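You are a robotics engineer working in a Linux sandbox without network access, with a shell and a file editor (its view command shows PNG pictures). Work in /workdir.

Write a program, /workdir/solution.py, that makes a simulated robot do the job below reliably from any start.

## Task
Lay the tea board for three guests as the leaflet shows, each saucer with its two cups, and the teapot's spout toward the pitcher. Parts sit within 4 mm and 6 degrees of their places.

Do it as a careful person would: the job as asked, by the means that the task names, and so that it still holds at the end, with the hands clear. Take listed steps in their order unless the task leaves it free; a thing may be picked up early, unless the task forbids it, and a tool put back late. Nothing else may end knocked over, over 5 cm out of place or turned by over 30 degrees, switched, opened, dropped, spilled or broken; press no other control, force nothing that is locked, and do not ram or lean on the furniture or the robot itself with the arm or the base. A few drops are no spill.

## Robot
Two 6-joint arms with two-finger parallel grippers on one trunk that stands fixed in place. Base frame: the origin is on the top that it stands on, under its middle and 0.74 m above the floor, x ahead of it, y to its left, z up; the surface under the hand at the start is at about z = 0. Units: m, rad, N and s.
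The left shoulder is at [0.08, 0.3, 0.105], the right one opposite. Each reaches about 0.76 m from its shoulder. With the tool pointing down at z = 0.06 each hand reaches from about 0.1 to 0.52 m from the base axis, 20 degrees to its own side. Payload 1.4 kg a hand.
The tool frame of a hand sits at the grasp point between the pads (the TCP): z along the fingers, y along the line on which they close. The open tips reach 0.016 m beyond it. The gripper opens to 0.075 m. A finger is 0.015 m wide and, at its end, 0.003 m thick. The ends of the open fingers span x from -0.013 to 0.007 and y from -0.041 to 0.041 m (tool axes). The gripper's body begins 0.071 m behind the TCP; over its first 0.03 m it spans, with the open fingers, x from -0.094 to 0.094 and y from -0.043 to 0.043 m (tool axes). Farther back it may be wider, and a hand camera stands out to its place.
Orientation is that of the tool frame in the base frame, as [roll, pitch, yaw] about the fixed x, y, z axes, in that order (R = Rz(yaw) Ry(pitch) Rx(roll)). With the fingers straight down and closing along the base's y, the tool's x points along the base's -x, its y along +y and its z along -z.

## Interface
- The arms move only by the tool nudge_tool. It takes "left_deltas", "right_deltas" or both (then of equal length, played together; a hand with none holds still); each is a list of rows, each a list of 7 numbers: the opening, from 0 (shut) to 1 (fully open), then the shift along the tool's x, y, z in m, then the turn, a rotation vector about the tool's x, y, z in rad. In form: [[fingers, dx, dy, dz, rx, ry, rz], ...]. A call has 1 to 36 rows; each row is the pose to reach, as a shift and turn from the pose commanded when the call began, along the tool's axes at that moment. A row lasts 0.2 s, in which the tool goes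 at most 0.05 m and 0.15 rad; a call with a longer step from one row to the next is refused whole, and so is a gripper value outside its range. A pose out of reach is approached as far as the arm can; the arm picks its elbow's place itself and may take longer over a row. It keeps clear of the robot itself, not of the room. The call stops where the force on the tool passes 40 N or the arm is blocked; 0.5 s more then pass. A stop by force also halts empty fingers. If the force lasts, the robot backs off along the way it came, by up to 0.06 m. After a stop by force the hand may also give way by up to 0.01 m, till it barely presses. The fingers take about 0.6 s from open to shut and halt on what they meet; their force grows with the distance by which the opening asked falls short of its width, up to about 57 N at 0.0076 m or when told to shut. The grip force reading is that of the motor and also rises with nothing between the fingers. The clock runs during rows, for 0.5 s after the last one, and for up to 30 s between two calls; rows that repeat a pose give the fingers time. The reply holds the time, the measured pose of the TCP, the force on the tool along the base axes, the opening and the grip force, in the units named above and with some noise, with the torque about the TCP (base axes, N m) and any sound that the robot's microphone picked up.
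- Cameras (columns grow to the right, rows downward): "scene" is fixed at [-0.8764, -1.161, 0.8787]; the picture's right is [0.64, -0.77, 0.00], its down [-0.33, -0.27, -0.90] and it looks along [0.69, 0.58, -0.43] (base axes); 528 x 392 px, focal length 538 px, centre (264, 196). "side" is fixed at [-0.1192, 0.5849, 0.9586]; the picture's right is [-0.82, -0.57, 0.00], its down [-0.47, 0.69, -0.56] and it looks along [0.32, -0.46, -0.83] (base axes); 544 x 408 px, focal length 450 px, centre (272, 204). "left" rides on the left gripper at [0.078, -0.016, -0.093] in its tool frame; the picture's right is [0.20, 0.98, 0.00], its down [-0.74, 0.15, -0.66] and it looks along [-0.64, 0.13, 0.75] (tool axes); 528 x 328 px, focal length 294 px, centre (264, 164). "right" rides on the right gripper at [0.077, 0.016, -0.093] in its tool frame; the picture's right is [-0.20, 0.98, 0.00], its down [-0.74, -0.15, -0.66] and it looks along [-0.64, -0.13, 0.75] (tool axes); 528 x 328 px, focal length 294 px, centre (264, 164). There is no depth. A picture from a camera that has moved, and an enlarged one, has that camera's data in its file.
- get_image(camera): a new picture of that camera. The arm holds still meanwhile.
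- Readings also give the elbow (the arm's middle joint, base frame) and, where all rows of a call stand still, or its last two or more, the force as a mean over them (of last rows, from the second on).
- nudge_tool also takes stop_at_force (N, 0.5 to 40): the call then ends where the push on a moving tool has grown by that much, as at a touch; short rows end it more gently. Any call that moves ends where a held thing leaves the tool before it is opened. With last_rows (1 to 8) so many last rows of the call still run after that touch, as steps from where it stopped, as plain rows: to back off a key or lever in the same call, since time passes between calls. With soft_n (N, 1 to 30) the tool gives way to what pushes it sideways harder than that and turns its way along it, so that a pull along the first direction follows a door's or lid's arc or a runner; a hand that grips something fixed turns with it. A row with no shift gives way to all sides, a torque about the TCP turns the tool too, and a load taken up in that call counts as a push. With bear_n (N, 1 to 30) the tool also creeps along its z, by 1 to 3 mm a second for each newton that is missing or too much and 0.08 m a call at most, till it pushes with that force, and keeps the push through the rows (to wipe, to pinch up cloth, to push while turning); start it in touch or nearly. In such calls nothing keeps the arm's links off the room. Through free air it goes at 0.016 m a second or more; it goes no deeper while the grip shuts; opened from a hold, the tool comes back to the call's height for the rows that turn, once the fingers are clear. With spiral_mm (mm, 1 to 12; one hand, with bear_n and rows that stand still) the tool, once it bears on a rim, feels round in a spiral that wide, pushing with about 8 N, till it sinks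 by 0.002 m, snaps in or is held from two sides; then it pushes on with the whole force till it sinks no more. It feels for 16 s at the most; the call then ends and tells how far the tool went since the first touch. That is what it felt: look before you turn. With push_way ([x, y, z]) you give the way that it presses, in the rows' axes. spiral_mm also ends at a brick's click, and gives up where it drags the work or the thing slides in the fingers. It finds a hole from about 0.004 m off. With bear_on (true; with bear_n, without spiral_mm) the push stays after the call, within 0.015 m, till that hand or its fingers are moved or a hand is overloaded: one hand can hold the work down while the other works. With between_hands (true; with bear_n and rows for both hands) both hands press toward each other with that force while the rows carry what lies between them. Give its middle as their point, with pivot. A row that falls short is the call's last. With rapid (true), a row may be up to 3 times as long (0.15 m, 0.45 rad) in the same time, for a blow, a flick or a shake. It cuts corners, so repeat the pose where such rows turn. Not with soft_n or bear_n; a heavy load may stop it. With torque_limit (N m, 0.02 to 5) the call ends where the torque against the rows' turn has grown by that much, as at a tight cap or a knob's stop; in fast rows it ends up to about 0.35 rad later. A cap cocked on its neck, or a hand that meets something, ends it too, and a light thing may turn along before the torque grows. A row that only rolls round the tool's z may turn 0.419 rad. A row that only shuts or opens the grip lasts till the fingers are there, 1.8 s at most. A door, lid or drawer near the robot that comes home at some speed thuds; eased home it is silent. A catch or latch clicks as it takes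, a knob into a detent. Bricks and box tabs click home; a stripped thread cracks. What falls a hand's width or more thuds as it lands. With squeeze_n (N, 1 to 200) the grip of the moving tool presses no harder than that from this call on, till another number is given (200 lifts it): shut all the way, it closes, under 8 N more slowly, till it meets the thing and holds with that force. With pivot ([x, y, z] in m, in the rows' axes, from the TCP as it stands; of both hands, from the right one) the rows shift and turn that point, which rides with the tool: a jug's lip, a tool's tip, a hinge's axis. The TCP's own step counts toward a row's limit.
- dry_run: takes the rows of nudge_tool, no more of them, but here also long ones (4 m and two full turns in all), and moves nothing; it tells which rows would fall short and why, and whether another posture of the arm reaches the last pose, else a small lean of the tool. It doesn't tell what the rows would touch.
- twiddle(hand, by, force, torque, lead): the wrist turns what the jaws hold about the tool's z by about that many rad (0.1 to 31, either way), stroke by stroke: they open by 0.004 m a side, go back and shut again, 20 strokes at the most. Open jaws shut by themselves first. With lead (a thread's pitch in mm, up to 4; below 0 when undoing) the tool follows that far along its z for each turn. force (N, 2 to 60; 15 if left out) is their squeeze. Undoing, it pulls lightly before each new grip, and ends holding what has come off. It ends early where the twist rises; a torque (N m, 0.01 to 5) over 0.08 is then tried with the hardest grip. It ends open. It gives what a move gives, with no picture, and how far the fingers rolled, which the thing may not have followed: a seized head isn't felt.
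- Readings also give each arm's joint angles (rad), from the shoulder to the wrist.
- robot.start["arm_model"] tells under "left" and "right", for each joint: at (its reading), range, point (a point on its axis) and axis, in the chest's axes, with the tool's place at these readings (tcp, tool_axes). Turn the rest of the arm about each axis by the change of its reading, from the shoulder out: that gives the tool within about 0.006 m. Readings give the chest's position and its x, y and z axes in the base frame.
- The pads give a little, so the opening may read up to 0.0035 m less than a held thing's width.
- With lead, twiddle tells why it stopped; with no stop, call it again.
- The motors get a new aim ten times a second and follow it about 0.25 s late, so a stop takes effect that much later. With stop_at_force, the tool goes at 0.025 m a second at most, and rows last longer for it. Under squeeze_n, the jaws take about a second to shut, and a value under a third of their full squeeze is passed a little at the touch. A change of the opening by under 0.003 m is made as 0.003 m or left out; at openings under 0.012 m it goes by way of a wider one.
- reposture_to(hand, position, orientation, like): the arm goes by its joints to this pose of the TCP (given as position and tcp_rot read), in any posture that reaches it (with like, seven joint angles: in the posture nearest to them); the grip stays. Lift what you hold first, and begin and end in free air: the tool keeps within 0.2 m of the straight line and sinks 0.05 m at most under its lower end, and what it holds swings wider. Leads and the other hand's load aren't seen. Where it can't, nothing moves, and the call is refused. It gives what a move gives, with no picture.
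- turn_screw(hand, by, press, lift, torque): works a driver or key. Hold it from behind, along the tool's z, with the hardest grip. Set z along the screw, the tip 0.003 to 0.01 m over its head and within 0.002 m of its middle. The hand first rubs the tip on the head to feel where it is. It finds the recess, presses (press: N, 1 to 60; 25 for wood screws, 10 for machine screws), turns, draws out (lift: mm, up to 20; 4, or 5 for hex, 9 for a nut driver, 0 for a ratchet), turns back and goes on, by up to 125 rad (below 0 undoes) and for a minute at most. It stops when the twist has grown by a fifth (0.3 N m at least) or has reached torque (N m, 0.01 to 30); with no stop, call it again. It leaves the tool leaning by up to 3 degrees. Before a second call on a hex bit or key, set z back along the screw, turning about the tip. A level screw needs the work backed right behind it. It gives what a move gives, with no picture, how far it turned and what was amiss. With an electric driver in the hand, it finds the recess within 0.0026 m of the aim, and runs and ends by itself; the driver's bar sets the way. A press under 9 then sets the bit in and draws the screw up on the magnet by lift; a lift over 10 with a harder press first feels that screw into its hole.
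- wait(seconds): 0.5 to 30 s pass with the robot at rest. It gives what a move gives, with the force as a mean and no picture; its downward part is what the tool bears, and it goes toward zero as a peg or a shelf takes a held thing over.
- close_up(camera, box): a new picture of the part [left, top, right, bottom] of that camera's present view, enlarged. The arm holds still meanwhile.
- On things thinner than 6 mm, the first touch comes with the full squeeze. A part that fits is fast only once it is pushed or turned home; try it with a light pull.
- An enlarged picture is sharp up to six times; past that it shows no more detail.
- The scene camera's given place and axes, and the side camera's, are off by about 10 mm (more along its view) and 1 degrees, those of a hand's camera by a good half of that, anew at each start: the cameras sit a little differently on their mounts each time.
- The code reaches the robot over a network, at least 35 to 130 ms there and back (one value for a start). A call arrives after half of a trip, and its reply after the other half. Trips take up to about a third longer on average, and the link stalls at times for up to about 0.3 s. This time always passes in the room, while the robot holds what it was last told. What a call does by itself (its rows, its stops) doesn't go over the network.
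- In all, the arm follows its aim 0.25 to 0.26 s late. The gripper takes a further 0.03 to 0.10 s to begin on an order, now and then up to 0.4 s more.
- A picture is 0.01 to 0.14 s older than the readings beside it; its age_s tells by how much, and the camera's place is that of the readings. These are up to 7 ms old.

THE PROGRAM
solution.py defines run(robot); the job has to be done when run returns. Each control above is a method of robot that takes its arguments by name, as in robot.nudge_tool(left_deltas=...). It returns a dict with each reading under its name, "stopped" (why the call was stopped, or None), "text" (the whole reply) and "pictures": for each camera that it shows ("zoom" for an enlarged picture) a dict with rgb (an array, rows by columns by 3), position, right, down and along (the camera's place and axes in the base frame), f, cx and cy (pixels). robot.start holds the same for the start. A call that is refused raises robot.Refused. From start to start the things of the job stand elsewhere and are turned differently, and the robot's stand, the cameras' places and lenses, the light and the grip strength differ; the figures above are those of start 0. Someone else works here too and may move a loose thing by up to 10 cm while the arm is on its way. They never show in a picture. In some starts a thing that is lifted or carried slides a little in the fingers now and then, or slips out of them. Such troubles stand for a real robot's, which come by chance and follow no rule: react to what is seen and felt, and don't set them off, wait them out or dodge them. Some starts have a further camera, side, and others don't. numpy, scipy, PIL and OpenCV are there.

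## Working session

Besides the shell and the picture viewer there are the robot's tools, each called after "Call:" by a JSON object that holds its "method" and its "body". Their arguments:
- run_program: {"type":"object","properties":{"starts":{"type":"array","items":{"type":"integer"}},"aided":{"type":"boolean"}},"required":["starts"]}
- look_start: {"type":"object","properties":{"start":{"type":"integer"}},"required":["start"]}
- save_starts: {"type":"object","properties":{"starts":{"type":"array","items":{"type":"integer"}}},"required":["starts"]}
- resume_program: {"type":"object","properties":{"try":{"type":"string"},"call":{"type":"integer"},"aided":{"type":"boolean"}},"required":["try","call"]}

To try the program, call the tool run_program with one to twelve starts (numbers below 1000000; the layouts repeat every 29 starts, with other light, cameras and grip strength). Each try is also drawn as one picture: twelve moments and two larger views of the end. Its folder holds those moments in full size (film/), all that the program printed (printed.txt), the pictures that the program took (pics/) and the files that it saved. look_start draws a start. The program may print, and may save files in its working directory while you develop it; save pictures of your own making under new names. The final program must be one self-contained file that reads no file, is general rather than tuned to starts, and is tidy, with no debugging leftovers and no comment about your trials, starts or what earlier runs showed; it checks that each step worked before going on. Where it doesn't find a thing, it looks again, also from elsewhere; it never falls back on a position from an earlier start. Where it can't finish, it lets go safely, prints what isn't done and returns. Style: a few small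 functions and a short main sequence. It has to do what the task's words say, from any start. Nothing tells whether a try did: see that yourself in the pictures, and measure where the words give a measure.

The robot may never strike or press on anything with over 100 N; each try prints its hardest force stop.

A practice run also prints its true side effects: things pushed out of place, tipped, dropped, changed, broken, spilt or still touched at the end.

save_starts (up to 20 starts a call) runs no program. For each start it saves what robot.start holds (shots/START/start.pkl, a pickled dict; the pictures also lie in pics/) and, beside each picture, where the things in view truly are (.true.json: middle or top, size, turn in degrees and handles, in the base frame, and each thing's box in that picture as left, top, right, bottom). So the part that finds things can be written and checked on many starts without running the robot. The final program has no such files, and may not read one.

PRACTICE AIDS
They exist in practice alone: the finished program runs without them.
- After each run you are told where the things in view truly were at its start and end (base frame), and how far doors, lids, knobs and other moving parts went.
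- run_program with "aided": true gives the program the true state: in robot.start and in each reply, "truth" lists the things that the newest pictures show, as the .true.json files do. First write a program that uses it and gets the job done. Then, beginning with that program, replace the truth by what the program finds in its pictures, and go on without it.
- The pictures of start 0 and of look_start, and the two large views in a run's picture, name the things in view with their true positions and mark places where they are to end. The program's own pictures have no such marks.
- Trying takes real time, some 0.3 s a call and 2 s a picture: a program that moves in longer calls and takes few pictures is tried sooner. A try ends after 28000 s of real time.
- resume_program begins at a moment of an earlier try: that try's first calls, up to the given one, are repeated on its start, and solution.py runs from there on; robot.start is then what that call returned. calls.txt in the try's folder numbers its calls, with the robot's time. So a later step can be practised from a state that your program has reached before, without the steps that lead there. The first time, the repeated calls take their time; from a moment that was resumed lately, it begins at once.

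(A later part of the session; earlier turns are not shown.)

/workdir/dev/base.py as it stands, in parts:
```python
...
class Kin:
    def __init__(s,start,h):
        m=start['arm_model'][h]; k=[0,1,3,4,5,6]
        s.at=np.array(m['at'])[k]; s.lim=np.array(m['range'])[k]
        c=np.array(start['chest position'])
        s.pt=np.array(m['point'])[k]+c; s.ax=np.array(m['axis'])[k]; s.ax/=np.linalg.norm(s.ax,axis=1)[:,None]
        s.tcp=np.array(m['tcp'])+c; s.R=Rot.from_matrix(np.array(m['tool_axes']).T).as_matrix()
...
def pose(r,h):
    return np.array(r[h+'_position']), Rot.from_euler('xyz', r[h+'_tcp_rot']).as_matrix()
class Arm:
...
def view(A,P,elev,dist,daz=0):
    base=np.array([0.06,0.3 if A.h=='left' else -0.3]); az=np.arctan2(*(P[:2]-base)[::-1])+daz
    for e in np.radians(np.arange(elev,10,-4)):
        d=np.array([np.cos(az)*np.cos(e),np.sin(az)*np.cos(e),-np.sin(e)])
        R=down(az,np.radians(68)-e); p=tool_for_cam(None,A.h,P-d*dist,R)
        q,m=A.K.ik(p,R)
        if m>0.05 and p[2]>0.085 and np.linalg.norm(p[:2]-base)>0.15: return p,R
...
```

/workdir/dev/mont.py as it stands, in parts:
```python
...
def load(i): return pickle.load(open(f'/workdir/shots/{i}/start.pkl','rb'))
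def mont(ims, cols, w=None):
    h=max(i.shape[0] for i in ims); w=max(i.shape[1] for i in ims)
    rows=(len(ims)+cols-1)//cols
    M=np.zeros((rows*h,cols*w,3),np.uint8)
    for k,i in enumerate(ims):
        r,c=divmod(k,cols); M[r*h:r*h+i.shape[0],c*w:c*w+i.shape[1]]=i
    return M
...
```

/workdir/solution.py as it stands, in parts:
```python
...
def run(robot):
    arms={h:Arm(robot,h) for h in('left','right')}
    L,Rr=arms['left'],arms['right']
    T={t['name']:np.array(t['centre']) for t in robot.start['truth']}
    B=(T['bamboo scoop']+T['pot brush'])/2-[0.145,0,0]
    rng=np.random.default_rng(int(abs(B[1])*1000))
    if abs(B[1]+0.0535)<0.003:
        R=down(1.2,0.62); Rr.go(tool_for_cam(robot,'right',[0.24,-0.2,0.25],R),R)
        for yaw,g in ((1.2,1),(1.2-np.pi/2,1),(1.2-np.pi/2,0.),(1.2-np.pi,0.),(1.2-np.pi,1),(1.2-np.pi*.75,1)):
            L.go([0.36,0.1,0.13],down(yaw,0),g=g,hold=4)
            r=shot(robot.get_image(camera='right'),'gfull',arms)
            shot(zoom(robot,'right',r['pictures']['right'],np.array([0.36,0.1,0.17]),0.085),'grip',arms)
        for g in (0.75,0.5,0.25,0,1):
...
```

View /workdir/dev/a.png

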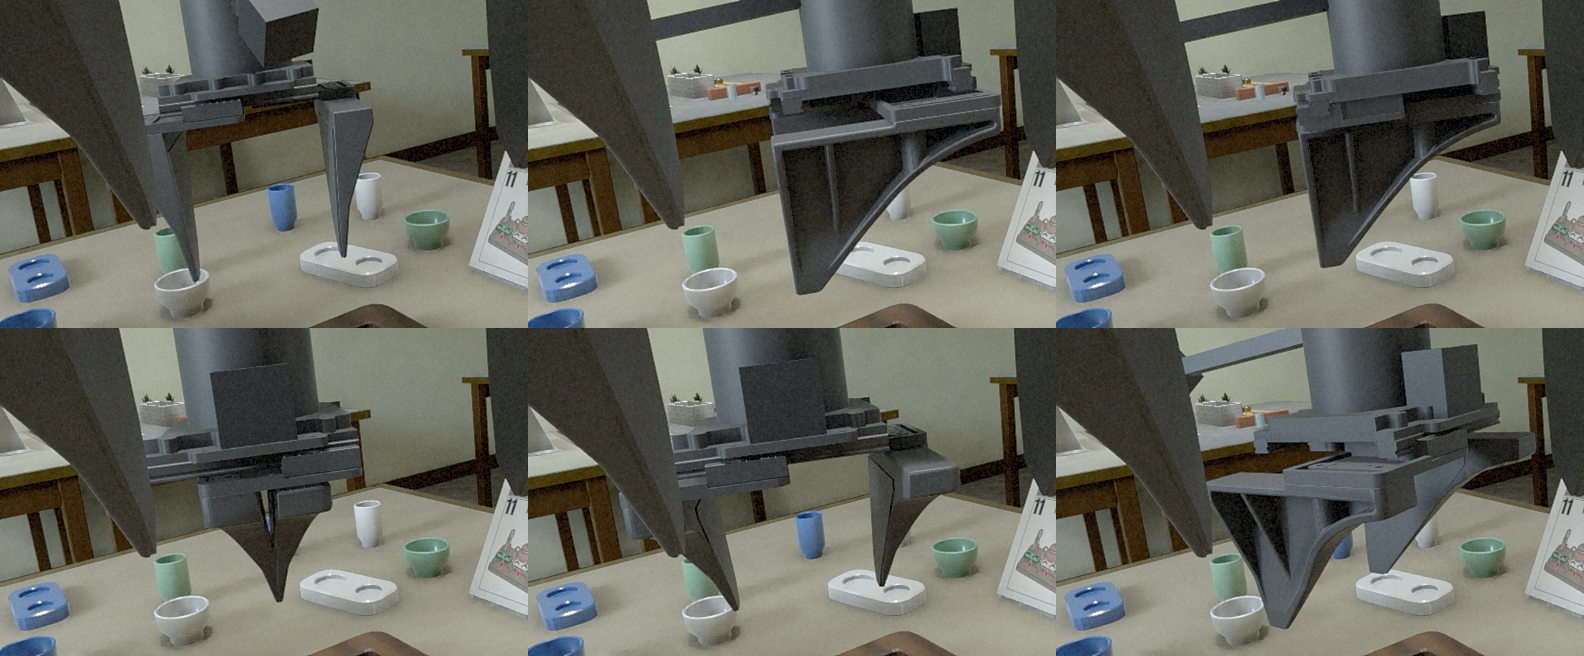

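View /workdir/dev/b.png

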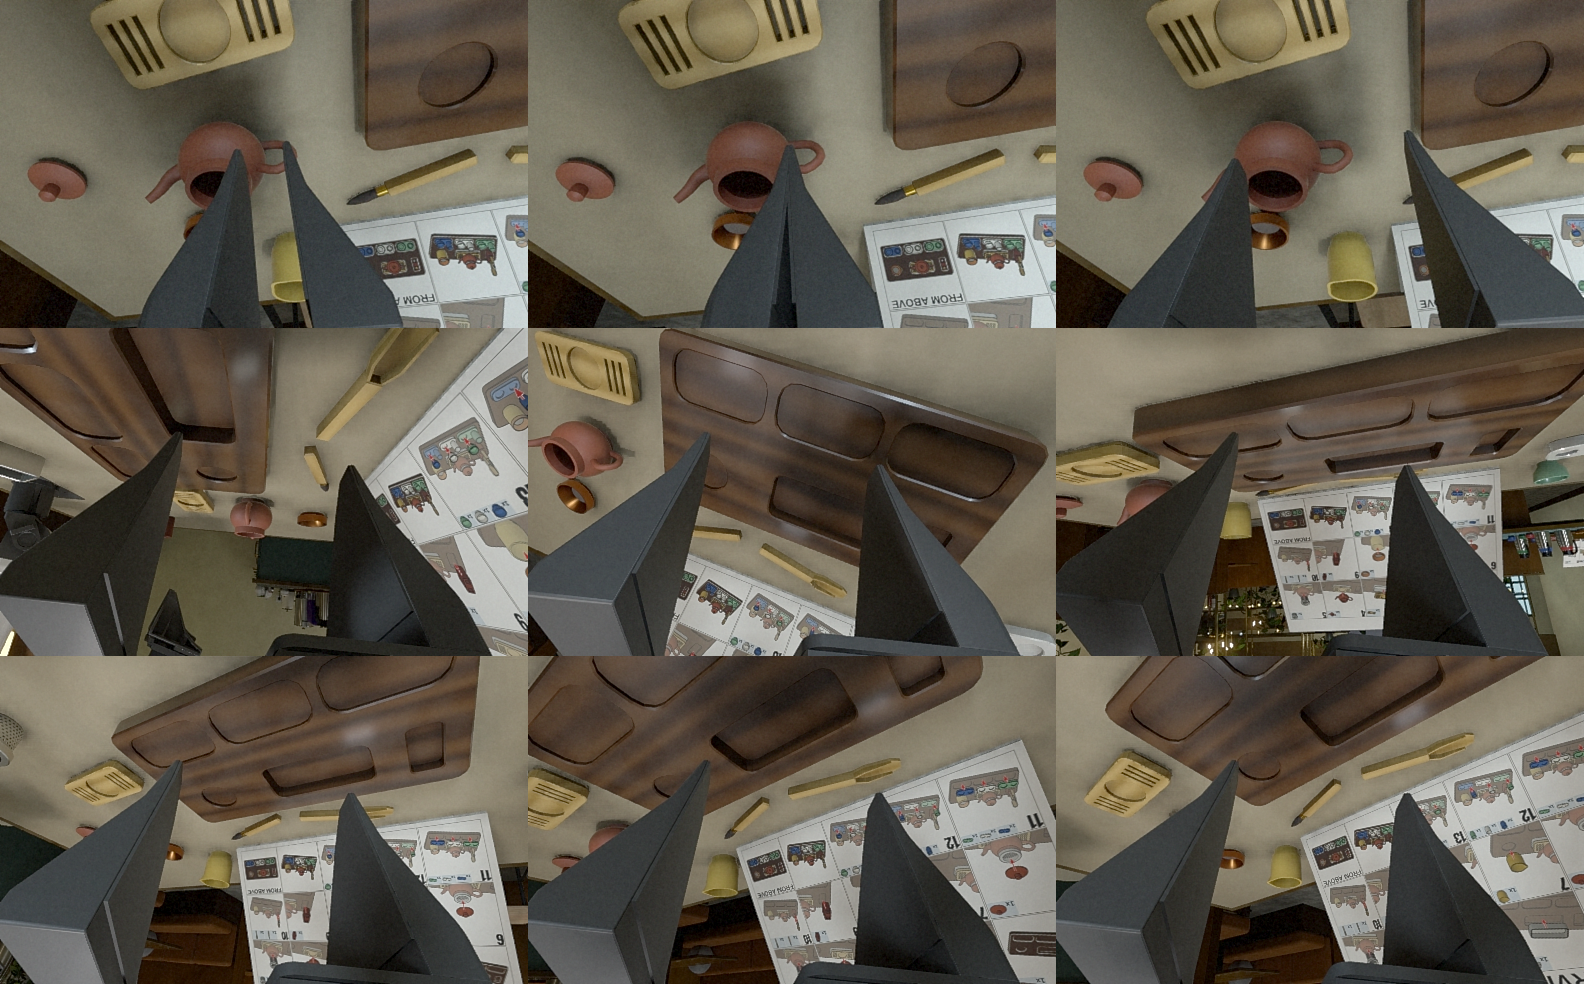

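```bash
cd /workdir
cat > dev/geo.py <<'E'
import numpy as np, cv2
from scipy.spatial.transform import Rotation
from scipy.spatial import ConvexHull
MM=1e-3
def unit(v): return v/np.maximum(np.linalg.norm(v,axis=-1,keepdims=True),1e-12)
def rot(v): return Rotation.from_rotvec(v).as_matrix()
def frame(p=(0,0,0),R=None):
    T=np.eye(4); T[:3,3]=p
    if R is not None: T[:3,:3]=R
    return T
def flat(x,y,z=0.,yaw=0.): return frame((x,y,z),rot([0,0,yaw]))
def inv(T): return frame(-T[:3,:3].T@T[:3,3],T[:3,:3].T)
def moved(T,X): return X@T[:3,:3].T+T[:3,3]

class Sweep:
    """A profile of (offset, z) points, in mm, swept round a rectangle of half sides `core`."""
    def __init__(s,profile,core=(0,0),at=(0,0,0),cut=False,R=None,lip=None,counts=None):
        s.T=frame(np.array(at)*MM,R); s.Ti=inv(s.T); s.core=np.array(core,float)*MM; s.cut=cut; s.lip=lip
        P=np.array(profile,float)*MM; s.P=P; s.table=None
        d=np.diff(P,axis=0); L=np.linalg.norm(d,axis=1); n=np.c_[d[:,1],-d[:,0]]/L[:,None]
        n=np.vstack([[0,-1],n,[0,1]]); sharp=np.sum(n[1:]*n[:-1],1)<0.83; mid=unit(n[1:]+n[:-1])
        if counts is None:
            counts=(sharp,[int(l/0.002)+2 for l in L],int(np.clip(P[:,0].max()/0.0014,4,16)),[int(c/0.001)+1 for c in s.core])
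        s.counts=counts; sharp,nl,na,ns=counts
        pts=[P[:1]];nor=[n[:1]]
        for j in range(len(d)):
            t=np.linspace(0,1,nl[j])[:,None]; a=n[j+1] if sharp[j] else mid[j]; b=n[j+1] if sharp[j+1] else mid[j+1]
            pts.append(P[j]+t*d[j]); nor.append(unit(a+t*(b-a)))
        pts=np.vstack(pts+[P[-1:]]); nor=np.vstack(nor+[n[-1:]])
        base=[];out=[]
        for k,sg in enumerate([(1,1),(-1,1),(-1,-1),(1,-1)]):
            ang=k*np.pi/2+np.linspace(0,np.pi/2,na+1); nxt=[(-1,1),(-1,-1),(1,-1),(1,1)][k]; m=ns[k%2]
            base+= [sg]*(na+1); out+=list(np.c_[np.cos(ang),np.sin(ang)])
            for t in np.arange(1,m)/m: base.append(np.array(sg)*(1-t)+np.array(nxt)*t); out.append(out[-1])
        base=np.array(base,float)[:,None];out=np.array(out)[:,None]
        def surf(q):
            r=q[None,:,:1]; xy=base*np.maximum(s.core+np.minimum(r,0),0)+out*np.maximum(r,0)
            X=np.concatenate([xy,np.broadcast_to(q[None,:,1:],xy.shape[:2]+(1,))],-1)
            if lip: X[...,:2]+=out*s.bulge(X)[...,None]
            return X
        X=surf(pts); N=np.concatenate([out*nor[None,:,:1],np.broadcast_to(nor[None,:,1:],X.shape[:2]+(1,))],-1)
        C=surf(P[sharp]); Tn=np.roll(C,-1,0)-np.roll(C,1,0) if lip else np.broadcast_to(np.concatenate([-out[...,1:],out[...,:1],0*out[...,:1]],-1),C.shape)
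        s.grid=(moved(s.T,X),N@s.T[:3,:3].T*(-1 if cut else 1))
        C=C.reshape(-1,3);Tn=Tn.reshape(-1,3)
        if P[:,0].max()<=0 :
            k=np.arange(4)*0+np.cumsum([0]+[na+ns[k%2] for k in range(3)]); V=X[k,1:-1]
            C=np.vstack([C,V.reshape(-1,3)]); Tn=np.vstack([Tn,np.tile([0,0,1.],(V.size//3,1))])
        s.crease=(moved(s.T,C),unit(Tn)@s.T[:3,:3].T)
    def bulge(s,X):
        size,width,z0,z1,pw=s.lip
        a=np.abs(np.arctan2(X[...,1],X[...,0]))
        return size*MM*np.clip(1-a/width,0,1)**pw*np.clip((X[...,2]/MM-z0)/(z1-z0),0,1.1)**2
    def sdf(s,X):
        if s.table is None:
            P=s.P/MM*5; s.lo=np.floor(P.min(0))-15; s.lo[0]=min(s.lo[0],-15); sh=(np.ceil(P.max(0)-s.lo)+16).astype(int)
            im=np.zeros(sh[::-1],np.uint8); Q=np.vstack([[s.lo[0]-5,P[0,1]],P,[s.lo[0]-5,P[-1,1]]])-s.lo
            cv2.fillPoly(im,[np.round(Q*16).astype(np.int32)],1,shift=4)
            s.table=(cv2.distanceTransform(1-im,cv2.DIST_L2,5)-np.maximum(cv2.distanceTransform(im,cv2.DIST_L2,5)-1,0))*(MM/5)
        X=moved(s.Ti,X); qx=np.abs(X[...,0])-s.core[0]; qy=np.abs(X[...,1])-s.core[1]
        r=np.hypot(np.maximum(qx,0),np.maximum(qy,0))+np.minimum(np.maximum(qx,qy),0)
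        if s.lip: r=r-s.bulge(X)
        u=r*(5/MM)-s.lo[0]; v=X[...,2]*(5/MM)-s.lo[1]; h,w=s.table.shape
        uc=np.clip(u,0,w-1); vc=np.clip(v,0,h-1)
        return s.table[(vc+.5).astype(int),(uc+.5).astype(int)]+np.hypot(np.maximum(u-uc,0),v-vc)*(MM/5)

class Tube:
    """A bent round bar in the x-z plane through (x, z, radius) points, in mm."""
    cut=False
    def __init__(s,path,counts=None):
        s.P=np.array(path,float)*MM; s.counts=None
        t=np.linspace(0,len(s.P)-1,4*len(s.P)); Q=np.array([np.interp(t,np.arange(len(s.P)),c) for c in s.P.T]).T
        d=unit(np.gradient(Q[:,:2],axis=0)); a=np.linspace(0,2*np.pi,16,endpoint=False)[:,None]
        N=np.stack([-d[:,1]*np.cos(a),np.sin(a)+0*t,d[:,0]*np.cos(a)],-1)
        s.grid=(np.c_[Q[:,0],0*t,Q[:,1]]+N*Q[:,2:],N); s.crease=(np.zeros((0,3)),)*2
    def sdf(s,X):
        out=np.inf
        for a,b in zip(s.P,s.P[1:]):
            d=b-a; x=X[...,0]-a[0]; z=X[...,2]-a[1]; t=np.clip((x*d[0]+z*d[1])/(d[0]**2+d[1]**2),0,1)
            out=np.minimum(out,np.sqrt((x-t*d[0])**2+X[...,1]**2+(z-t*d[1])**2)-a[2]-t*d[2])
        return out

class Hull:
    """The convex hull of points, in mm."""
    cut=False
    def __init__(s,points,counts=None):
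        s.P=np.array(points,float)*MM
        if counts is None:
            H=ConvexHull(s.P); E=[]
            for f,(tri,nb) in enumerate(zip(H.simplices,H.neighbors)):
                for k in range(3):
                    if f<nb[k] and H.equations[f,:3]@H.equations[nb[k],:3]<0.85:
                        a,b=np.delete(tri,k); E.append((a,b,int(np.linalg.norm(s.P[a]-s.P[b])/0.002)+2))
            counts=E
        s.counts=counts; s.planes=np.unique(ConvexHull(s.P).equations.round(6),axis=0)
        C=[np.linspace(s.P[a],s.P[b],n) for a,b,n in counts]
        s.crease=(np.vstack(C),np.vstack([np.tile(unit(c[-1]-c[0]),(len(c),1)) for c in C])); s.grid=None
    def sdf(s,X): return (X@s.planes[:,:3].T+s.planes[:,3]).max(-1)

class Shape:
    def __init__(s,*prims):
        s.prims=prims
        P=np.vstack([p.crease[0] if p.grid is None else p.grid[0].reshape(-1,3) for p in prims if not p.cut])
        s.lo,s.hi=P.min(0),P.max(0); s.mid=(s.lo+s.hi)/2; s.radius=np.linalg.norm(P-s.mid,axis=1).max()
        s.crease=[np.vstack([p.crease[k] for p in prims]) for k in (0,1)]
        s.keep=None
    def sdf(s,X):
        d=np.inf
        for p in s.prims: d=np.maximum(d,-p.sdf(X)) if p.cut else np.minimum(d,p.sdf(X))
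        return d
    def contours(s,eye):
        """Points and tangents of the creases and of the outline as seen from eye."""
        Xs,Ts=[s.crease[0]],[s.crease[1]]
        for p in s.prims:
            if p.grid is None: continue
            X,N=p.grid; f=np.sum((eye-X)*N,-1)
            for ax in (0,1):
                g=np.roll(f,-1,ax); hit=f*g<0
                if ax: hit[:,-1]=False
                i,j=np.nonzero(hit); i2,j2=(i,j+1) if ax else ((i+1)%len(f),j)
                t=(f[i,j]/(f[i,j]-g[i,j]))[:,None]; x=X[i,j]+t*(X[i2,j2]-X[i,j])
                Xs.append(x); Ts.append(unit(np.cross(N[i,j]+t*(N[i2,j2]-N[i,j]),eye-x)))
        return np.vstack(Xs),np.vstack(Ts)
    def hides(s,X,eye,depth=0.0004):
        """Which of the points X this shape hides from eye."""
        D=unit(eye-X); Ds=np.where(np.abs(D)<1e-9,1e-9,D)
        a,b=(s.lo-0.002-X)/Ds,(s.hi+0.002-X)/Ds
        t=np.maximum(np.minimum(a,b).max(1),0); end=np.maximum(a,b).min(1)
        out=np.zeros(len(X),bool); k=np.nonzero(t<end)[0]; steps=np.arange(6)*0.0008
        while len(k):
            d=s.sdf(X[k,None]+(t[k,None]+steps)[...,None]*D[k,None])
            out[k]=d.min(1)<-depth; t[k]+=steps[-1]+np.maximum(d[:,-1],0.0008); k=k[~out[k]&(t[k]<end[k])]
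        return out

class View:
    def __init__(s,pic):
        s.rgb=pic['rgb']; s.f=pic['f']; s.c=np.array([pic['cx'],pic['cy']])-0.5
        s.T=frame(pic['position'],Rotation.from_matrix(np.array([pic['right'],pic['down'],pic['along']]).T).as_matrix())
        s.size=np.array(s.rgb.shape[1::-1])
        L=np.log(cv2.GaussianBlur(s.rgb.astype(np.float32),(0,0),0.8)+12)
        s.feat=L@np.array([[.33,.33,.33],[1.2,-1.2,0],[.6,.6,-1.2]],np.float32).T
    def pixels(s,Xc): return s.c+s.f*Xc[...,:2]/np.maximum(Xc[...,2:],1e-4)
    def project(s,X): return s.pixels(moved(inv(s.T),X))
    def strength(s,u,n,reach):
        """Edge strength across the image normals n, at half-pixel steps."""
        k=np.arange(-2*reach-1,2*reach+2)*0.5; t=np.c_[-n[:,1],n[:,0]]; acc=0
        for o in (-1.3,0,1.3):
            M=(u[:,None]+o*t[:,None]+k[None,:,None]*n[:,None]).astype(np.float32)
            acc=acc+cv2.remap(s.feat,M[...,0],M[...,1],cv2.INTER_CUBIC,borderMode=cv2.BORDER_REPLICATE)
        return np.linalg.norm(acc[:,2:]-acc[:,:-2],axis=-1)/3

def edges(view,shape,T,others,spacing=3):
    """Visible edge points of shape at pose T: indices, points and tangents in its frame."""
    eye=view.T[:3,3]; e=moved(inv(T),eye); X,Tn=shape.contours(e); Xc=moved(inv(view.T)@T,X); u=view.pixels(Xc)
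    k=np.nonzero((Xc[:,2]>0.02)&(u>3).all(1)&(u<view.size-4).all(1)&(np.abs(np.sum(Tn*unit(e-X),1))<0.97))[0]
    k=k[np.abs(shape.sdf(X[k]))<0.0004]
    k=k[~shape.hides(X[k],e)]
    cell=(u[k]//spacing).astype(int); k=k[np.unique(cell[:,0]*1000+cell[:,1],return_index=True)[1]]
    for S,To in others:
        if len(k): k=k[~S.hides(moved(inv(To)@T,X[k]),moved(inv(To),eye),-0.0005 if getattr(S,'fat',0) else 0.0004)]
    return k,X[k],Tn[k]
def across(view,Xc,Tc):
    """Pixel, image normal and d(offset along it)/d(camera-frame point)."""
    u=view.pixels(Xc); t=Tc[:,:2]-Xc[:,:2]*Tc[:,2:]/Xc[:,2:]; n=unit(np.c_[-t[:,1],t[:,0]])
    G=np.c_[n,-np.sum(n*Xc[:,:2],1)/Xc[:,2]]*view.f/Xc[:,2:]
    return u,n,G
E
python3 - <<'E'
import sys; sys.path.insert(0,'/workdir/dev')
from geo import *; import pickle; from mont import *
log=pickle.load(open('/workdir/runs/009_start0/log.pkl','rb'))
ims=[]
bs=[r for t,r in log if t=='board']
for r in [bs[1],bs[3],bs[30],bs[35]]:
    v=View(list(r['pictures'].values())[0])
    X,Y=np.meshgrid(0.54-np.arange(400)*0.00075,0.2-np.arange(660)*0.00075,indexing='ij')
    u=v.project(np.stack([X,Y,0*X+0.022],-1)).astype('f4')
    im=cv2.remap(v.rgb,u[...,0],u[...,1],cv2.INTER_CUBIC); ims.append((255*(im/255)**.7).astype('u1'))
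Image.fromarray(mont(ims,2)).save('/workdir/dev/a.png')
E
```

```text
(no output)
```

View /workdir/dev/a.png

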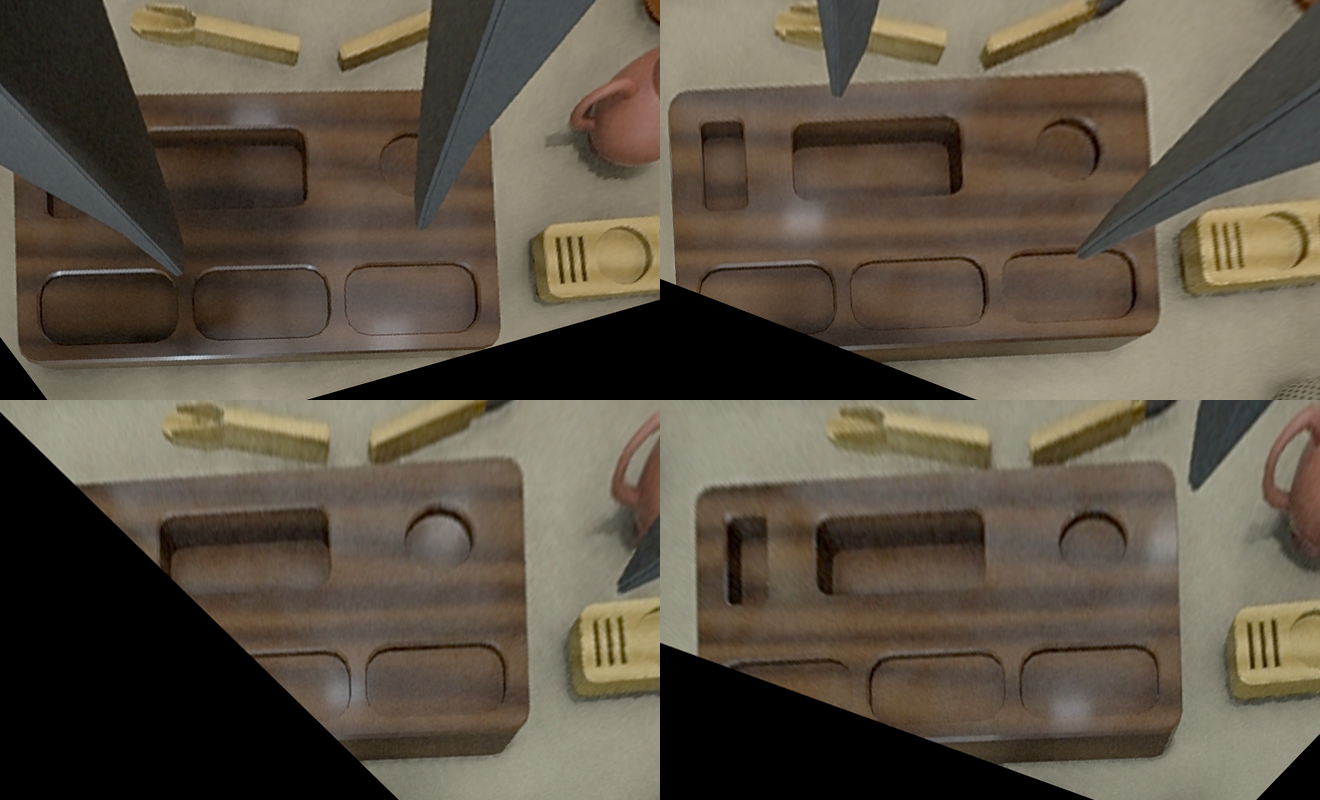

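```bash
cd /workdir; cat > dev/shp.py <<'E'
from geo import *
def pocket(core,r,at,top,depth,ch): return (Sweep,dict(profile=[(r,top-depth),(r,top-ch),(r+ch,top),(r+ch+1,top+1)],core=core,at=(*at,0),cut=True))
def S(profile,**k): return (Sweep,dict(profile=profile,**k))
DEF={}
def shape(**p):
    def f(fn): DEF[fn.__name__]=(fn,p); return fn
    return f
@shape(hx=100,hy=180,r=12,h=22,ch=1.5,sx=-60,sy=114,shx=26,shy=50,sr=16,sd=4,pc=1.2,px=45,py=27,phx=30,phy=63,pr=10,pd=14,bx=45,by=141,bhx=34,bhy=16,br=5,bd=10,jx=45,jy=-118,jr=22.5,jd=5)
def board(p):
    return [S([(p.r,0),(p.r,p.h-p.ch),(p.r-p.ch,p.h)],core=(p.hx-p.r,p.hy-p.r))]+[pocket((p.shx-p.sr,p.shy-p.sr),p.sr,(p.sx,k*p.sy),p.h,p.sd,p.pc) for k in(-1,0,1)]+[
      pocket((p.phx-p.pr,p.phy-p.pr),p.pr,(p.px,p.py),p.h,p.pd,p.pc),pocket((p.bhx-p.br,p.bhy-p.br),p.br,(p.bx,p.by),p.h,p.bd,p.pc),pocket((0,0),p.jr,(p.jx,p.jy),p.h,p.jd,p.pc)]
@shape(r=9,w=2.5,fl=3,hx=62,hy=29)
def pan(p): return [S([(p.r,0),(p.r,30),(p.r-p.w,30),(p.r-p.w,p.fl)],core=(p.hx-p.r,p.hy-p.r))]
@shape(r=9,w=3.5,z=6,wr=21,wd=3,s0=33,ds=8.5,sw=2,sl=19,hx=62,hy=29)
def grate(p): return [S([(p.r-p.w,0),(p.r-p.w,p.z),(p.r,p.z),(p.r,18)],core=(p.hx-p.r,p.hy-p.r)),S([(p.wr,18-p.wd),(p.wr,19)],cut=True)]+[
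    S([(0,-1),(0,18),(0,19)],core=(p.sw,p.sl),at=(s*(p.s0+k*p.ds),0,0),cut=True) for s in(-1,1) for k in range(3)]
@shape(fr=20,fz=4,r1=28,r2=35,r3=37.5,r4=36,r5=31,nr=24.5,nz=52,ir=20,h=61,h0z=44,h1x=-48,h1z=47,h2x=-59,h2z=42,h3x=-63,h3z=32,h4x=-58,h4z=22,h5x=-46,h5z=17,h6z=18,hr=3.7,s0z=24,s0r=9,s1x=48,s1z=30,s1r=7,s2x=57,s2z=42,s2r=5.3,s3x=66,s3z=55,s3r=3.8)
def teapot(p): return [S([(p.fr,0),(p.fr,p.fz),(p.r1,9),(p.r2,19),(p.r3,29),(p.r4,38),(p.r5,46),(p.nr,p.nz),(p.nr,p.h),(p.ir,p.h),(p.ir,p.nz),(30,38),(30,22),(18,8)]),
   (Tube,dict(path=[(-31,p.h0z,p.hr),(p.h1x,p.h1z,p.hr),(p.h2x,p.h2z,p.hr),(p.h3x,p.h3z,p.hr),(p.h4x,p.h4z,p.hr),(p.h5x,p.h5z,p.hr),(-33,p.h6z,p.hr)])),
   (Tube,dict(path=[(34,p.s0z,p.s0r),(p.s1x,p.s1z,p.s1r),(p.s2x,p.s2z,p.s2r),(p.s3x,p.s3z,p.s3r)]))]
@shape(r=19,R=26,z=42,ir=17.5)
def infuser(p): return [S([(p.r,0),(p.r,p.z),(p.R,p.z),(p.R,48),(p.ir,48),(p.ir,2)])]
@shape(r=16,z=8,R=26,z2=11.5,kr=7,kz=18,kt=30,tr=3.5)
def lid(p): return [S([(p.r,0),(p.r,p.z),(p.R,p.z),(p.R,p.z2),(p.kr,p.kz),(p.kr,p.kt),(p.tr,32)])]
@shape(fr=21.5,fz=7,r1=25.5,r2=27,R=27,ir=24,lip=8,lw=0.7,z0=40,pw=1.5)
def pitcher(p): return [S([(p.fr,0),(p.fr,p.fz),(p.r1,13),(p.r2,22),(p.R,66),(p.ir,66),(p.ir,22),(18,8)],lip=(p.lip,p.lw,p.z0,66,p.pw))]
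@shape(r=22,z=6,R=29,ir=26.5,br=17,bz=2)
def strainer(p): return [S([(p.r,0),(p.r,p.z),(p.R,p.z),(p.R,19),(p.ir,19),(p.br,p.bz)])]
@shape(r=5,ch=1,y=17,w=6.7,c=2,hx=15,hy=33)
def block(p): return [S([(p.r,0),(p.r,50-p.ch),(p.r-p.ch,50)],core=(p.hx-p.r,p.hy-p.r))]+[pocket((p.w,p.w),0,(0,s*p.y),50,40,p.c) for s in(-1,1)]
LIE=rot([0,np.pi/2,0])
@shape(w=6,l=85,fr=5,fz=96,br=5.5,bz=110,b2=3.8,L=130)
def brush(p): return [S([(-1.5,0),(0,2),(0,p.l)],core=(p.w,p.w),R=LIE,at=(-65,0,6)),S([(p.fr,p.l-1),(p.fr,p.fz),(p.br,p.bz),(p.b2,121),(0.8,p.L)],R=LIE,at=(-65,0,6))]
@shape(w=6,l=85,x1=98,x2=124,hw=11,tw=5,L=138,t=4,wz=12,w0=6)
def scoop(p):
    out=[(p.l,p.w0),(p.x1,p.hw),(p.x2,p.hw),(p.L,p.tw)]
    return [S([(-1.5,0),(0,2),(0,p.l)],core=(p.w,p.w),R=LIE,at=(-69,0,6)),(Hull,dict(points=[(x-69,s*y,z) for x,y in out for s in(-1,1) for z in(0,p.t)]))]+[
      (Hull,dict(points=[(x-69,s*(y-k),z) for x,y in seg for k in(0,2.5) for z in(0,p.wz)])) for seg in(out[:2],out[1:3]) for s in(-1,1)]
@shape(r=15,h=15,ch=1,x1=25,r1=12,x2=-22,r2=15,d=4,hx=49,hy=25)
def saucer(p): return [S([(p.r,0),(p.r,p.h)],core=(p.hx-p.r,p.hy-p.r)),S([(p.r1,p.h-p.d),(p.r1,p.h+1)],at=(p.x1,0,0),cut=True),S([(p.r2,p.h-p.d),(p.r2,p.h+1)],at=(p.x2,0,0),cut=True)]
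@shape(fr=14,fz=6,r1=19.5,r2=22,R=22.5,ir=20.3)
def tasting(p): return [S([(p.fr,0),(p.fr,p.fz),(p.r1,12),(p.r2,20),(p.R,30),(p.ir,30),(17,14),(11,8)])]
@shape(fr=11,fz=7,r1=14,r2=15,R=15,ir=13)
def aroma(p): return [S([(p.fr,0),(p.fr,p.fz),(p.r1,12),(p.r2,18),(p.R,50),(p.ir,50),(p.ir-.3,18),(9,9)])]
class P(dict): __getattr__=dict.__getitem__
def build(name,p=None,like=None):
    fn,p0=DEF[name]; specs=fn(P({**p0,**(p or {})}))
    return Shape(*[c(**k,counts=like.prims[i].counts if like else None) for i,(c,k) in enumerate(specs)])
def verts(S): return np.vstack([p.crease[0] if p.grid is None else p.grid[0].reshape(-1,3) for p in S.prims])
KIND={'drip pan':'pan','bamboo grate':'grate','clay teapot':'teapot','teapot infuser':'infuser','clay lid':'lid','sharing pitcher':'pitcher','copper strainer':'strainer','tool block':'block','bamboo scoop':'scoop','pot brush':'brush'}
def kind(n): return KIND.get(n) or ('saucer' if 'saucer' in n else n.split()[1])
def truepose(t):
    k=kind(t['name']); yaw=np.radians(t['yaw']+{'scoop':90,'brush':90}.get(k,0))
    T=flat(*t['centre'][:2],0,yaw)
    return T@flat(-0.0015,0) if k=='teapot' else T
def fingers(gap):
    out=[]
    for s in(-1,1):
        pts=[(x,s*(y+gap*500),z) for x,y,z in [(8,-1,18),(-6,-1,18),(8,4,18),(-6,4,18),(10,-1,-60),(10,24,-60),(-70,-1,-60),(-70,24,-60)]]
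        S_=Shape(Hull(pts)); S_.fat=1; out.append(S_)
    S_=Shape(Hull([(x,y,z) for x in(-94,10) for y in(-60,60) for z in(-58,-90)])); S_.fat=1
    return out+[S_]
def draw(view,items,scale=2,gamma=0.7,others=()):
    im=cv2.resize((255*(view.rgb/255)**gamma).astype('u1'),None,fx=scale,fy=scale,interpolation=cv2.INTER_CUBIC)
    for i,(S_,T) in enumerate(items):
        k,X,Tn=edges(view,S_,T,[o for j,o in enumerate(items) if j!=i]+list(others),spacing=4)
        for u in (view.project(moved(T,X))+.5)*scale-.5: cv2.circle(im,(int(u[0]*16),int(u[1]*16)),12,(0,255,255),-1,cv2.LINE_AA,4)
    return im
E
cat > dev/t1.py <<'E'
import sys,time; sys.path.insert(0,'/workdir/dev')
from shp import *; import pickle; from mont import *
log=pickle.load(open('/workdir/runs/008_start0/log.pkl','rb'))
t=time.time(); SH={n:build(n) for n in DEF}; print(time.time()-t)
ims=[]
for k in (2,6,16,28,36,24):
    r=log[k][1]; v=View(list(r['pictures'].values())[0])
    items=[(SH[kind(t['name'])],truepose(t)) for t in r['truth']]+[(SH['board'],flat(0.376,-0.006))]
    t=time.time(); ims.append(draw(v,items,1.5)[:330]); print(time.time()-t)
Image.fromarray(mont(ims,2)).save('/workdir/dev/a.png')
E
python3 dev/t1.py
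```

```text
0.037106990814208984
0.08394598960876465
0.04411172866821289
0.0256044864654541
0.03549504280090332
0.060242652893066406
0.02966785430908203
```

View /workdir/dev/a.png

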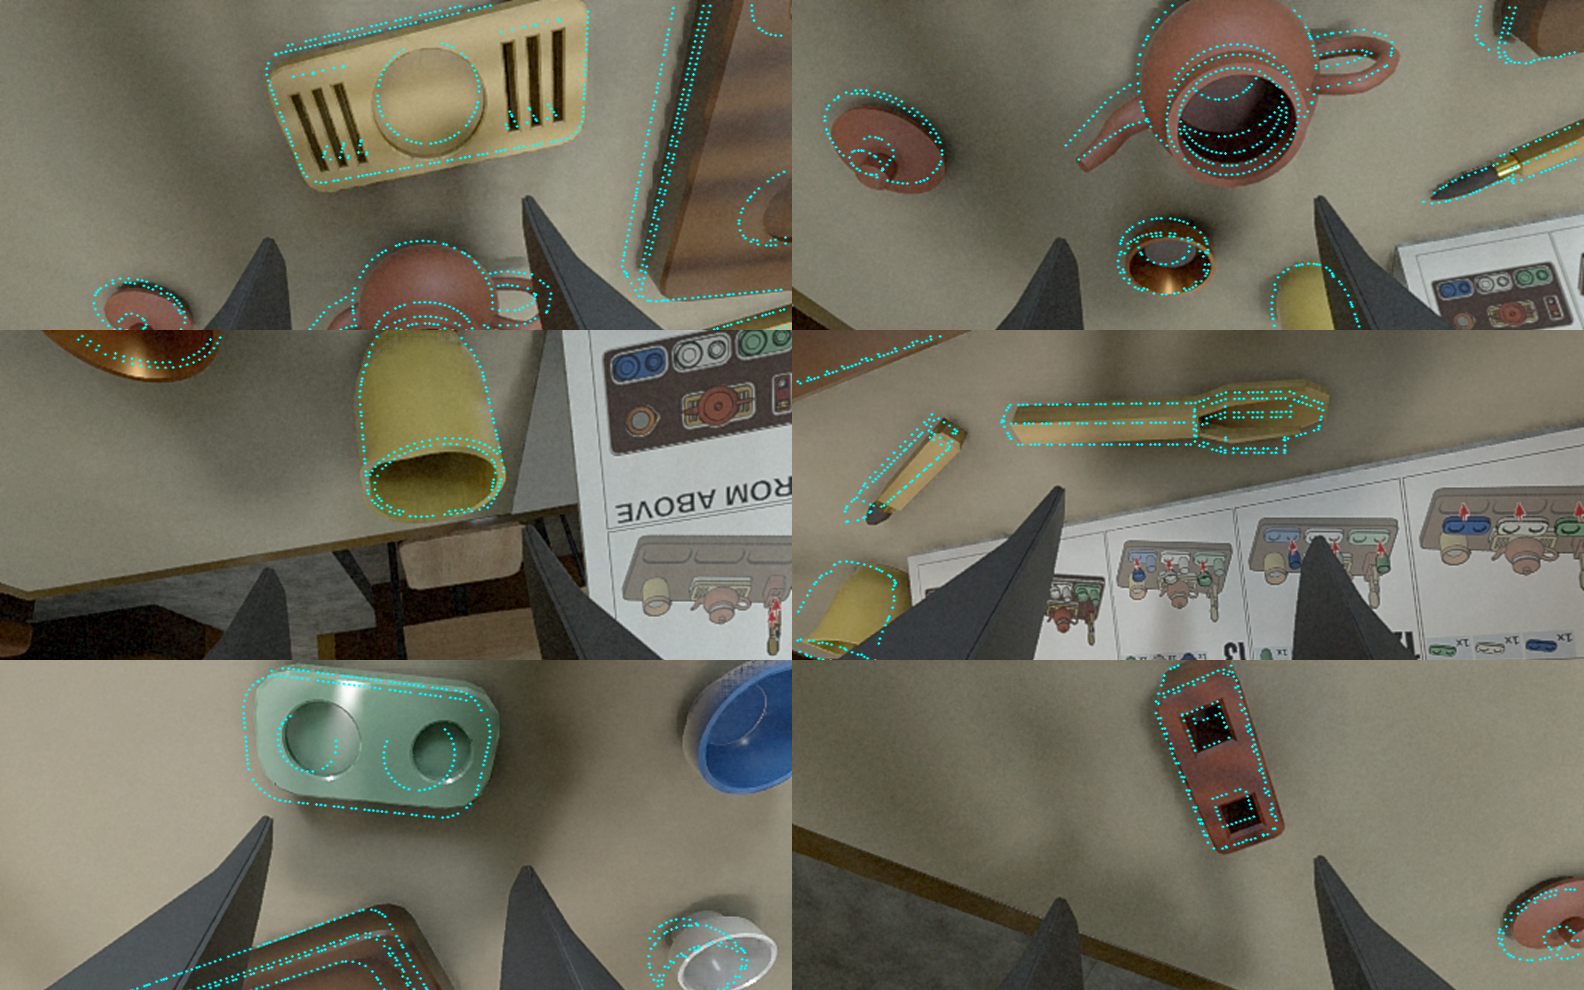

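```bash
cd /workdir; python3 - <<'E'
s=open('dev/shp.py').read()
s=s.replace("(r+ch+1,top+1)]","(r+ch,top+1)]")
s=s.replace("""S([(p.wr,18-p.wd),(p.wr,19)],cut=True)]+[
    S([(0,-1),(0,18),(0,19)],core=(p.sw,p.sl),at=(s*(p.s0+k*p.ds),0,0),cut=True) for""","""pocket((0,0),p.wr,(0,0),18,p.wd,p.wc)]+[
    S([(0,-1),(0,18),(1,18.01),(1,19)],core=(p.sw,p.sl),at=(s*(p.s0+k*p.ds),0,0),cut=True) for""").replace("wd=3,s0","wd=3,wc=0.8,s0")
s=s.replace("""S([(p.r1,p.h-p.d),(p.r1,p.h+1)],at=(p.x1,0,0),cut=True),S([(p.r2,p.h-p.d),(p.r2,p.h+1)],at=(p.x2,0,0),cut=True)]""","pocket((0,0),p.r1,(p.x1,0),p.h,p.d,p.ch),pocket((0,0),p.r2,(p.x2,0),p.h,p.d,p.ch)]").replace("x1=25,r1=12,x2=-22,r2=15","x1=-25,r1=11.5,x2=22,r2=14.5")
open('dev/shp.py','w').write(s)
E
cat > dev/fit.py <<'E'
from shp import *
from scipy.spatial import cKDTree
def oriented(view):
    if not hasattr(view,'ori'):
        gx=cv2.Sobel(view.feat,-1,1,0,scale=1/8); gy=cv2.Sobel(view.feat,-1,0,1,scale=1/8)
        xx,xy,yy=[cv2.GaussianBlur((a*b).sum(-1),(0,0),0.8) for a,b in((gx,gx),(gx,gy),(gy,gy))]
        m=[np.sqrt(np.maximum(xx*np.cos(a)**2+2*xy*np.cos(a)*np.sin(a)+yy*np.sin(a)**2,0)).astype('f4') for a in np.arange(8)*np.pi/8]
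        m=[np.maximum(m[k]-1.3*m[(k+4)%8],0) for k in range(8)]; m=[x/(x+0.03) for x in m]
        view.ori={b:np.array([cv2.GaussianBlur(cv2.dilate(x,np.ones((b,b))),(0,0),b/2+.01) for x in m]) for b in(7,3,1)}
    return view.ori
def search(view,u,n,J,L,rng=np.random.default_rng(0),w=0.25):
    """J: (N,2,D) px per unit; L: prior sqrt (D,K). returns delta, score"""
    O=oriented(view); b=np.round(np.arctan2(n[:,1],n[:,0])/np.pi*8).astype(int)%8
    sel=rng.permutation(len(u))[:350]; u,b=u[sel],b[sel]; A=(J[sel]@L).reshape(-1,L.shape[1]).T.astype('f4')
    K=L.shape[1]; mu=np.zeros(K); C=np.eye(K); W,H=view.size
    for blur,N in((7,3000),(7,1000),(7,600),(3,600),(3,500),(3,400),(3,400),(1,400)):
        z=mu+rng.standard_normal((N,K))@C.T; z[0]=mu
        p=u+(z.astype('f4')@A).reshape(N,-1,2)+.5
        sc=O[blur][b,np.clip(p[...,1],0,H-1).astype(int),np.clip(p[...,0],0,W-1).astype(int)].sum(1)*w-0.5*(z*z).sum(1)
        e=z[np.argsort(-sc)[:24]]; mu=e[:12].mean(0); C=np.linalg.cholesky(np.cov(e.T)*1.3+0.08*C@C.T)
    return L@mu,sc.max()
def twist(d): return frame(d[:3],rot(d[3:]))
def camjac(view,Xc,G):  # offset along normal per camera twist (camera frame)
    return -np.c_[G,np.cross(Xc,G)]
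def pixjac(view,Xc):
    z=Xc[:,2]; G=[np.c_[1+0*z,0*z,-Xc[:,0]/z]*(view.f/z)[:,None],np.c_[0*z,1+0*z,-Xc[:,1]/z]*(view.f/z)[:,None]]
    return np.stack([camjac(view,Xc,g) for g in G],1)
def match(view,u,n,reach,sig):
    E=view.strength(u,n,reach); k=np.arange(-2*reach,2*reach+1)*.5
    pk=np.zeros_like(E,bool); pk[:,1:-1]=(E[:,1:-1]>=E[:,:-2])&(E[:,1:-1]>E[:,2:])
    sc=pk*(E/(E+0.05))**2*np.exp(-k**2/(2*sig**2)); j=np.clip(sc.argmax(1),1,len(k)-2); i=np.arange(len(u))
    a,b,c=E[i,j-1],E[i,j],E[i,j+1]; off=k[j]+0.25*np.clip((a-c)/np.minimum(a-2*b+c,-1e-9),-1,1)
    return off,(sc.max(1)>0)*np.clip((b-0.012)/0.05,0,1)
def collect(view,items,occ,spacing=3):
    out=[]
    for i,(S_,T) in enumerate(items):
        c=moved(inv(view.T)@T,S_.mid)
        if c[2]<-S_.radius or c[2]>0.6: out.append((np.zeros((0,3)),)*2); continue
        k,X,Tn=edges(view,S_,T,[o for j,o in enumerate(items) if j!=i]+occ,spacing); out.append((X,Tn))
    return out
def stack(view,items,pts):
    Ms=[inv(view.T)@T for S_,T in items]
    return np.vstack([moved(M,X) for M,(X,t) in zip(Ms,pts)]),np.vstack([t@M[:3,:3].T for M,(X,t) in zip(Ms,pts)])
def camprior(sr=0.04,st=0.005,piv=(0,0,0.1)):
    L=np.diag([st]*3+[sr]*3); piv=np.array(piv,float)
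    for k in range(3): L[:3,3+k]=np.cross(piv,np.eye(3)[k])*sr
    return L
def align(view,items,occf,L,coarse=2):
    for c in range(coarse):
        pts=collect(view,items,occf(view)); Xc,Tc=stack(view,items,pts); u,n,G=across(view,Xc,Tc)
        if len(u)<20: return None
        d,sc=search(view,u,n,pixjac(view,Xc),L*(1 if c==0 else 0.4)); view.T=view.T@twist(d)
    pts=collect(view,items,occf(view)); Li=np.linalg.inv(L@L.T)
    for sig in(3,2,2,1.5,1.5):
        Xc,Tc=stack(view,items,pts); u,n,G=across(view,Xc,Tc); off,w=match(view,u,n,5,sig); J=camjac(view,Xc,G)
        w=w/(1+(off/(sig*.7))**2); d=np.linalg.solve(J.T@(J*w[:,None])+Li,J.T@(w*off)); view.T=view.T@twist(d)
    return np.mean((np.abs(off)<1)&(w>0.1)),len(u)
def toolpose(rd,h): return frame(rd[h+'_position'],Rotation.from_euler('xyz',rd[h+'_tcp_rot']).as_matrix())
def loadrun(path):
    import pickle
    log=pickle.load(open(path,'rb')); out=[]
    for k,(tag,r) in enumerate(log):
        c,pic=list(r['pictures'].items())[0]
        if tag in('grip','gfull'): continue
        v=View(pic); v.tag=tag; v.k=k; v.T0=v.T.copy()
        v.h=min(('left','right'),key=lambda h:np.linalg.norm(np.array(r['read'][h][h+'_position'])-pic['position']))
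        v.rd=r['read'][v.h]; v.tool=toolpose(v.rd,v.h); v.mount=inv(v.T)@v.tool; v.gap=v.rd[v.h+'_finger_gap']; v.zoom=c=='zoom'
        v.fing=fingers(v.gap); out.append(v)
    return out,r['truth']
def occf(v): return [(S_,v.T@v.mount) for S_ in v.fing]
E
cat > dev/t2.py <<'E'
import sys,time; sys.path.insert(0,'/workdir/dev')
from fit import *; import pickle; from mont import *
SH={n:build(n) for n in DEF}
res={}
for run,B in(('009_start0',flat(0.382,-0.015,0,0.03)),('009_start13',flat(0.385,0.215,0,0)),('008_start0',flat(0.382,-0.015,0,0.03))):
    V,truth=loadrun(f'/workdir/runs/{run}/log.pkl')
    items=[(SH[kind(t['name'])],truepose(t)) for t in truth if kind(t['name'])!='pitcher']
    if run!='008_start0':
        # board pose from mean of separate fits
        Bs=[]
        for v in [v for v in V if v.tag=='board'][::2]:
            a=align(v,[(SH['board'],B)],occf,camprior(0.05,0.012)); Tb=v.T0@inv(v.T)@B; v.T=v.T0.copy()
            if a: Bs.append([*Tb[:2,3],np.arctan2(Tb[1,0],Tb[0,0]),a[0]])
        Bs=np.array(Bs); m=np.median(Bs,0); print(m,Bs.std(0)); B=flat(m[0],m[1],0,m[2]); res[run[3:]]=B
    B=res[run[3:]]
    items.append((SH['board'],B)); t=time.time(); Q=[]
    for i,v in enumerate(V):
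        if v.zoom: v.T=V[i-1].T.copy(); a=align(v,items,occf,camprior(0.005,0.001),1)
        else: a=align(v,items,occf,camprior(0.04,0.006))
        Q.append(a[0] if a else 0)
    print(run,time.time()-t,np.round(Q,2)); res[run]=[v.T for v in V]
    if run=='009_start0': Image.fromarray(mont([draw(v,items,1,others=occf(v)) for v in V[12::5][:9]],3)).save('/workdir/dev/a.png')
pickle.dump(res,open('/workdir/dev/init.pkl','wb'))
E
python3 dev/t2.py
```

```text
[0.37554113 0.0008206  0.03652378 0.72934856] [0.00359805 0.00543984 0.01527569 0.04460096]
009_start0 21.41657042503357 [0.6  0.56 0.59 0.52 0.61 0.53 0.61 0.57 0.6  0.57 0.63 0.59 0.62 0.66
 0.53 0.63 0.55 0.68 0.6  0.65 0.64 0.65 0.58 0.5  0.58 0.68 0.64 0.57
 0.65 0.63 0.59 0.62 0.61 0.61 0.56 0.59 0.59 0.58 0.57 0.61 0.53 0.52
 0.61 0.66 0.63 0.63 0.53 0.64 0.63 0.65 0.66 0.62 0.61 0.64 0.56 0.6
 0.64 0.61 0.61 0.71 0.55 0.63 0.64 0.75 0.58 0.62 0.57 0.51 0.59 0.6 ]
[ 0.37926041  0.18625276 -0.00413331  0.67123642] [0.00819152 0.01105829 0.04152778 0.0546258 ]
009_start13 17.123146057128906 [0.53 0.57 0.65 0.54 0.55 0.55 0.53 0.6  0.48 0.58 0.52 0.6  0.58 0.58
 0.67 0.52 0.54 0.47 0.62 0.52 0.44 0.48 0.58 0.53 0.53 0.53 0.6  0.56
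 0.55 0.67 0.58 0.51 0.58 0.54 0.63 0.54 0.47 0.48 0.56 0.5  0.56 0.52
 0.58 0.42 0.53 0.56 0.54 0.62 0.5  0.6  0.54 0.54 0.51 0.55 0.55 0.52
 0.53 0.39 0.62 0.64]
008_start0 7.016729831695557 [0.63 0.77 0.53 0.45 0.61 0.53 0.59 0.57 0.65 0.6  0.63 0.47 0.77 0.74
 0.7  0.6  0.91 0.   0.71 0.   0.86 0.76 0.67 0.64 0.76 0.72 0.85 0.71
 0.76 0.73 0.7  0.69 0.91 0.89 0.73 0.73 0.61 0.54 0.73 0.7  0.79 0.46
 0.73 0.66 0.7  0.45]
```

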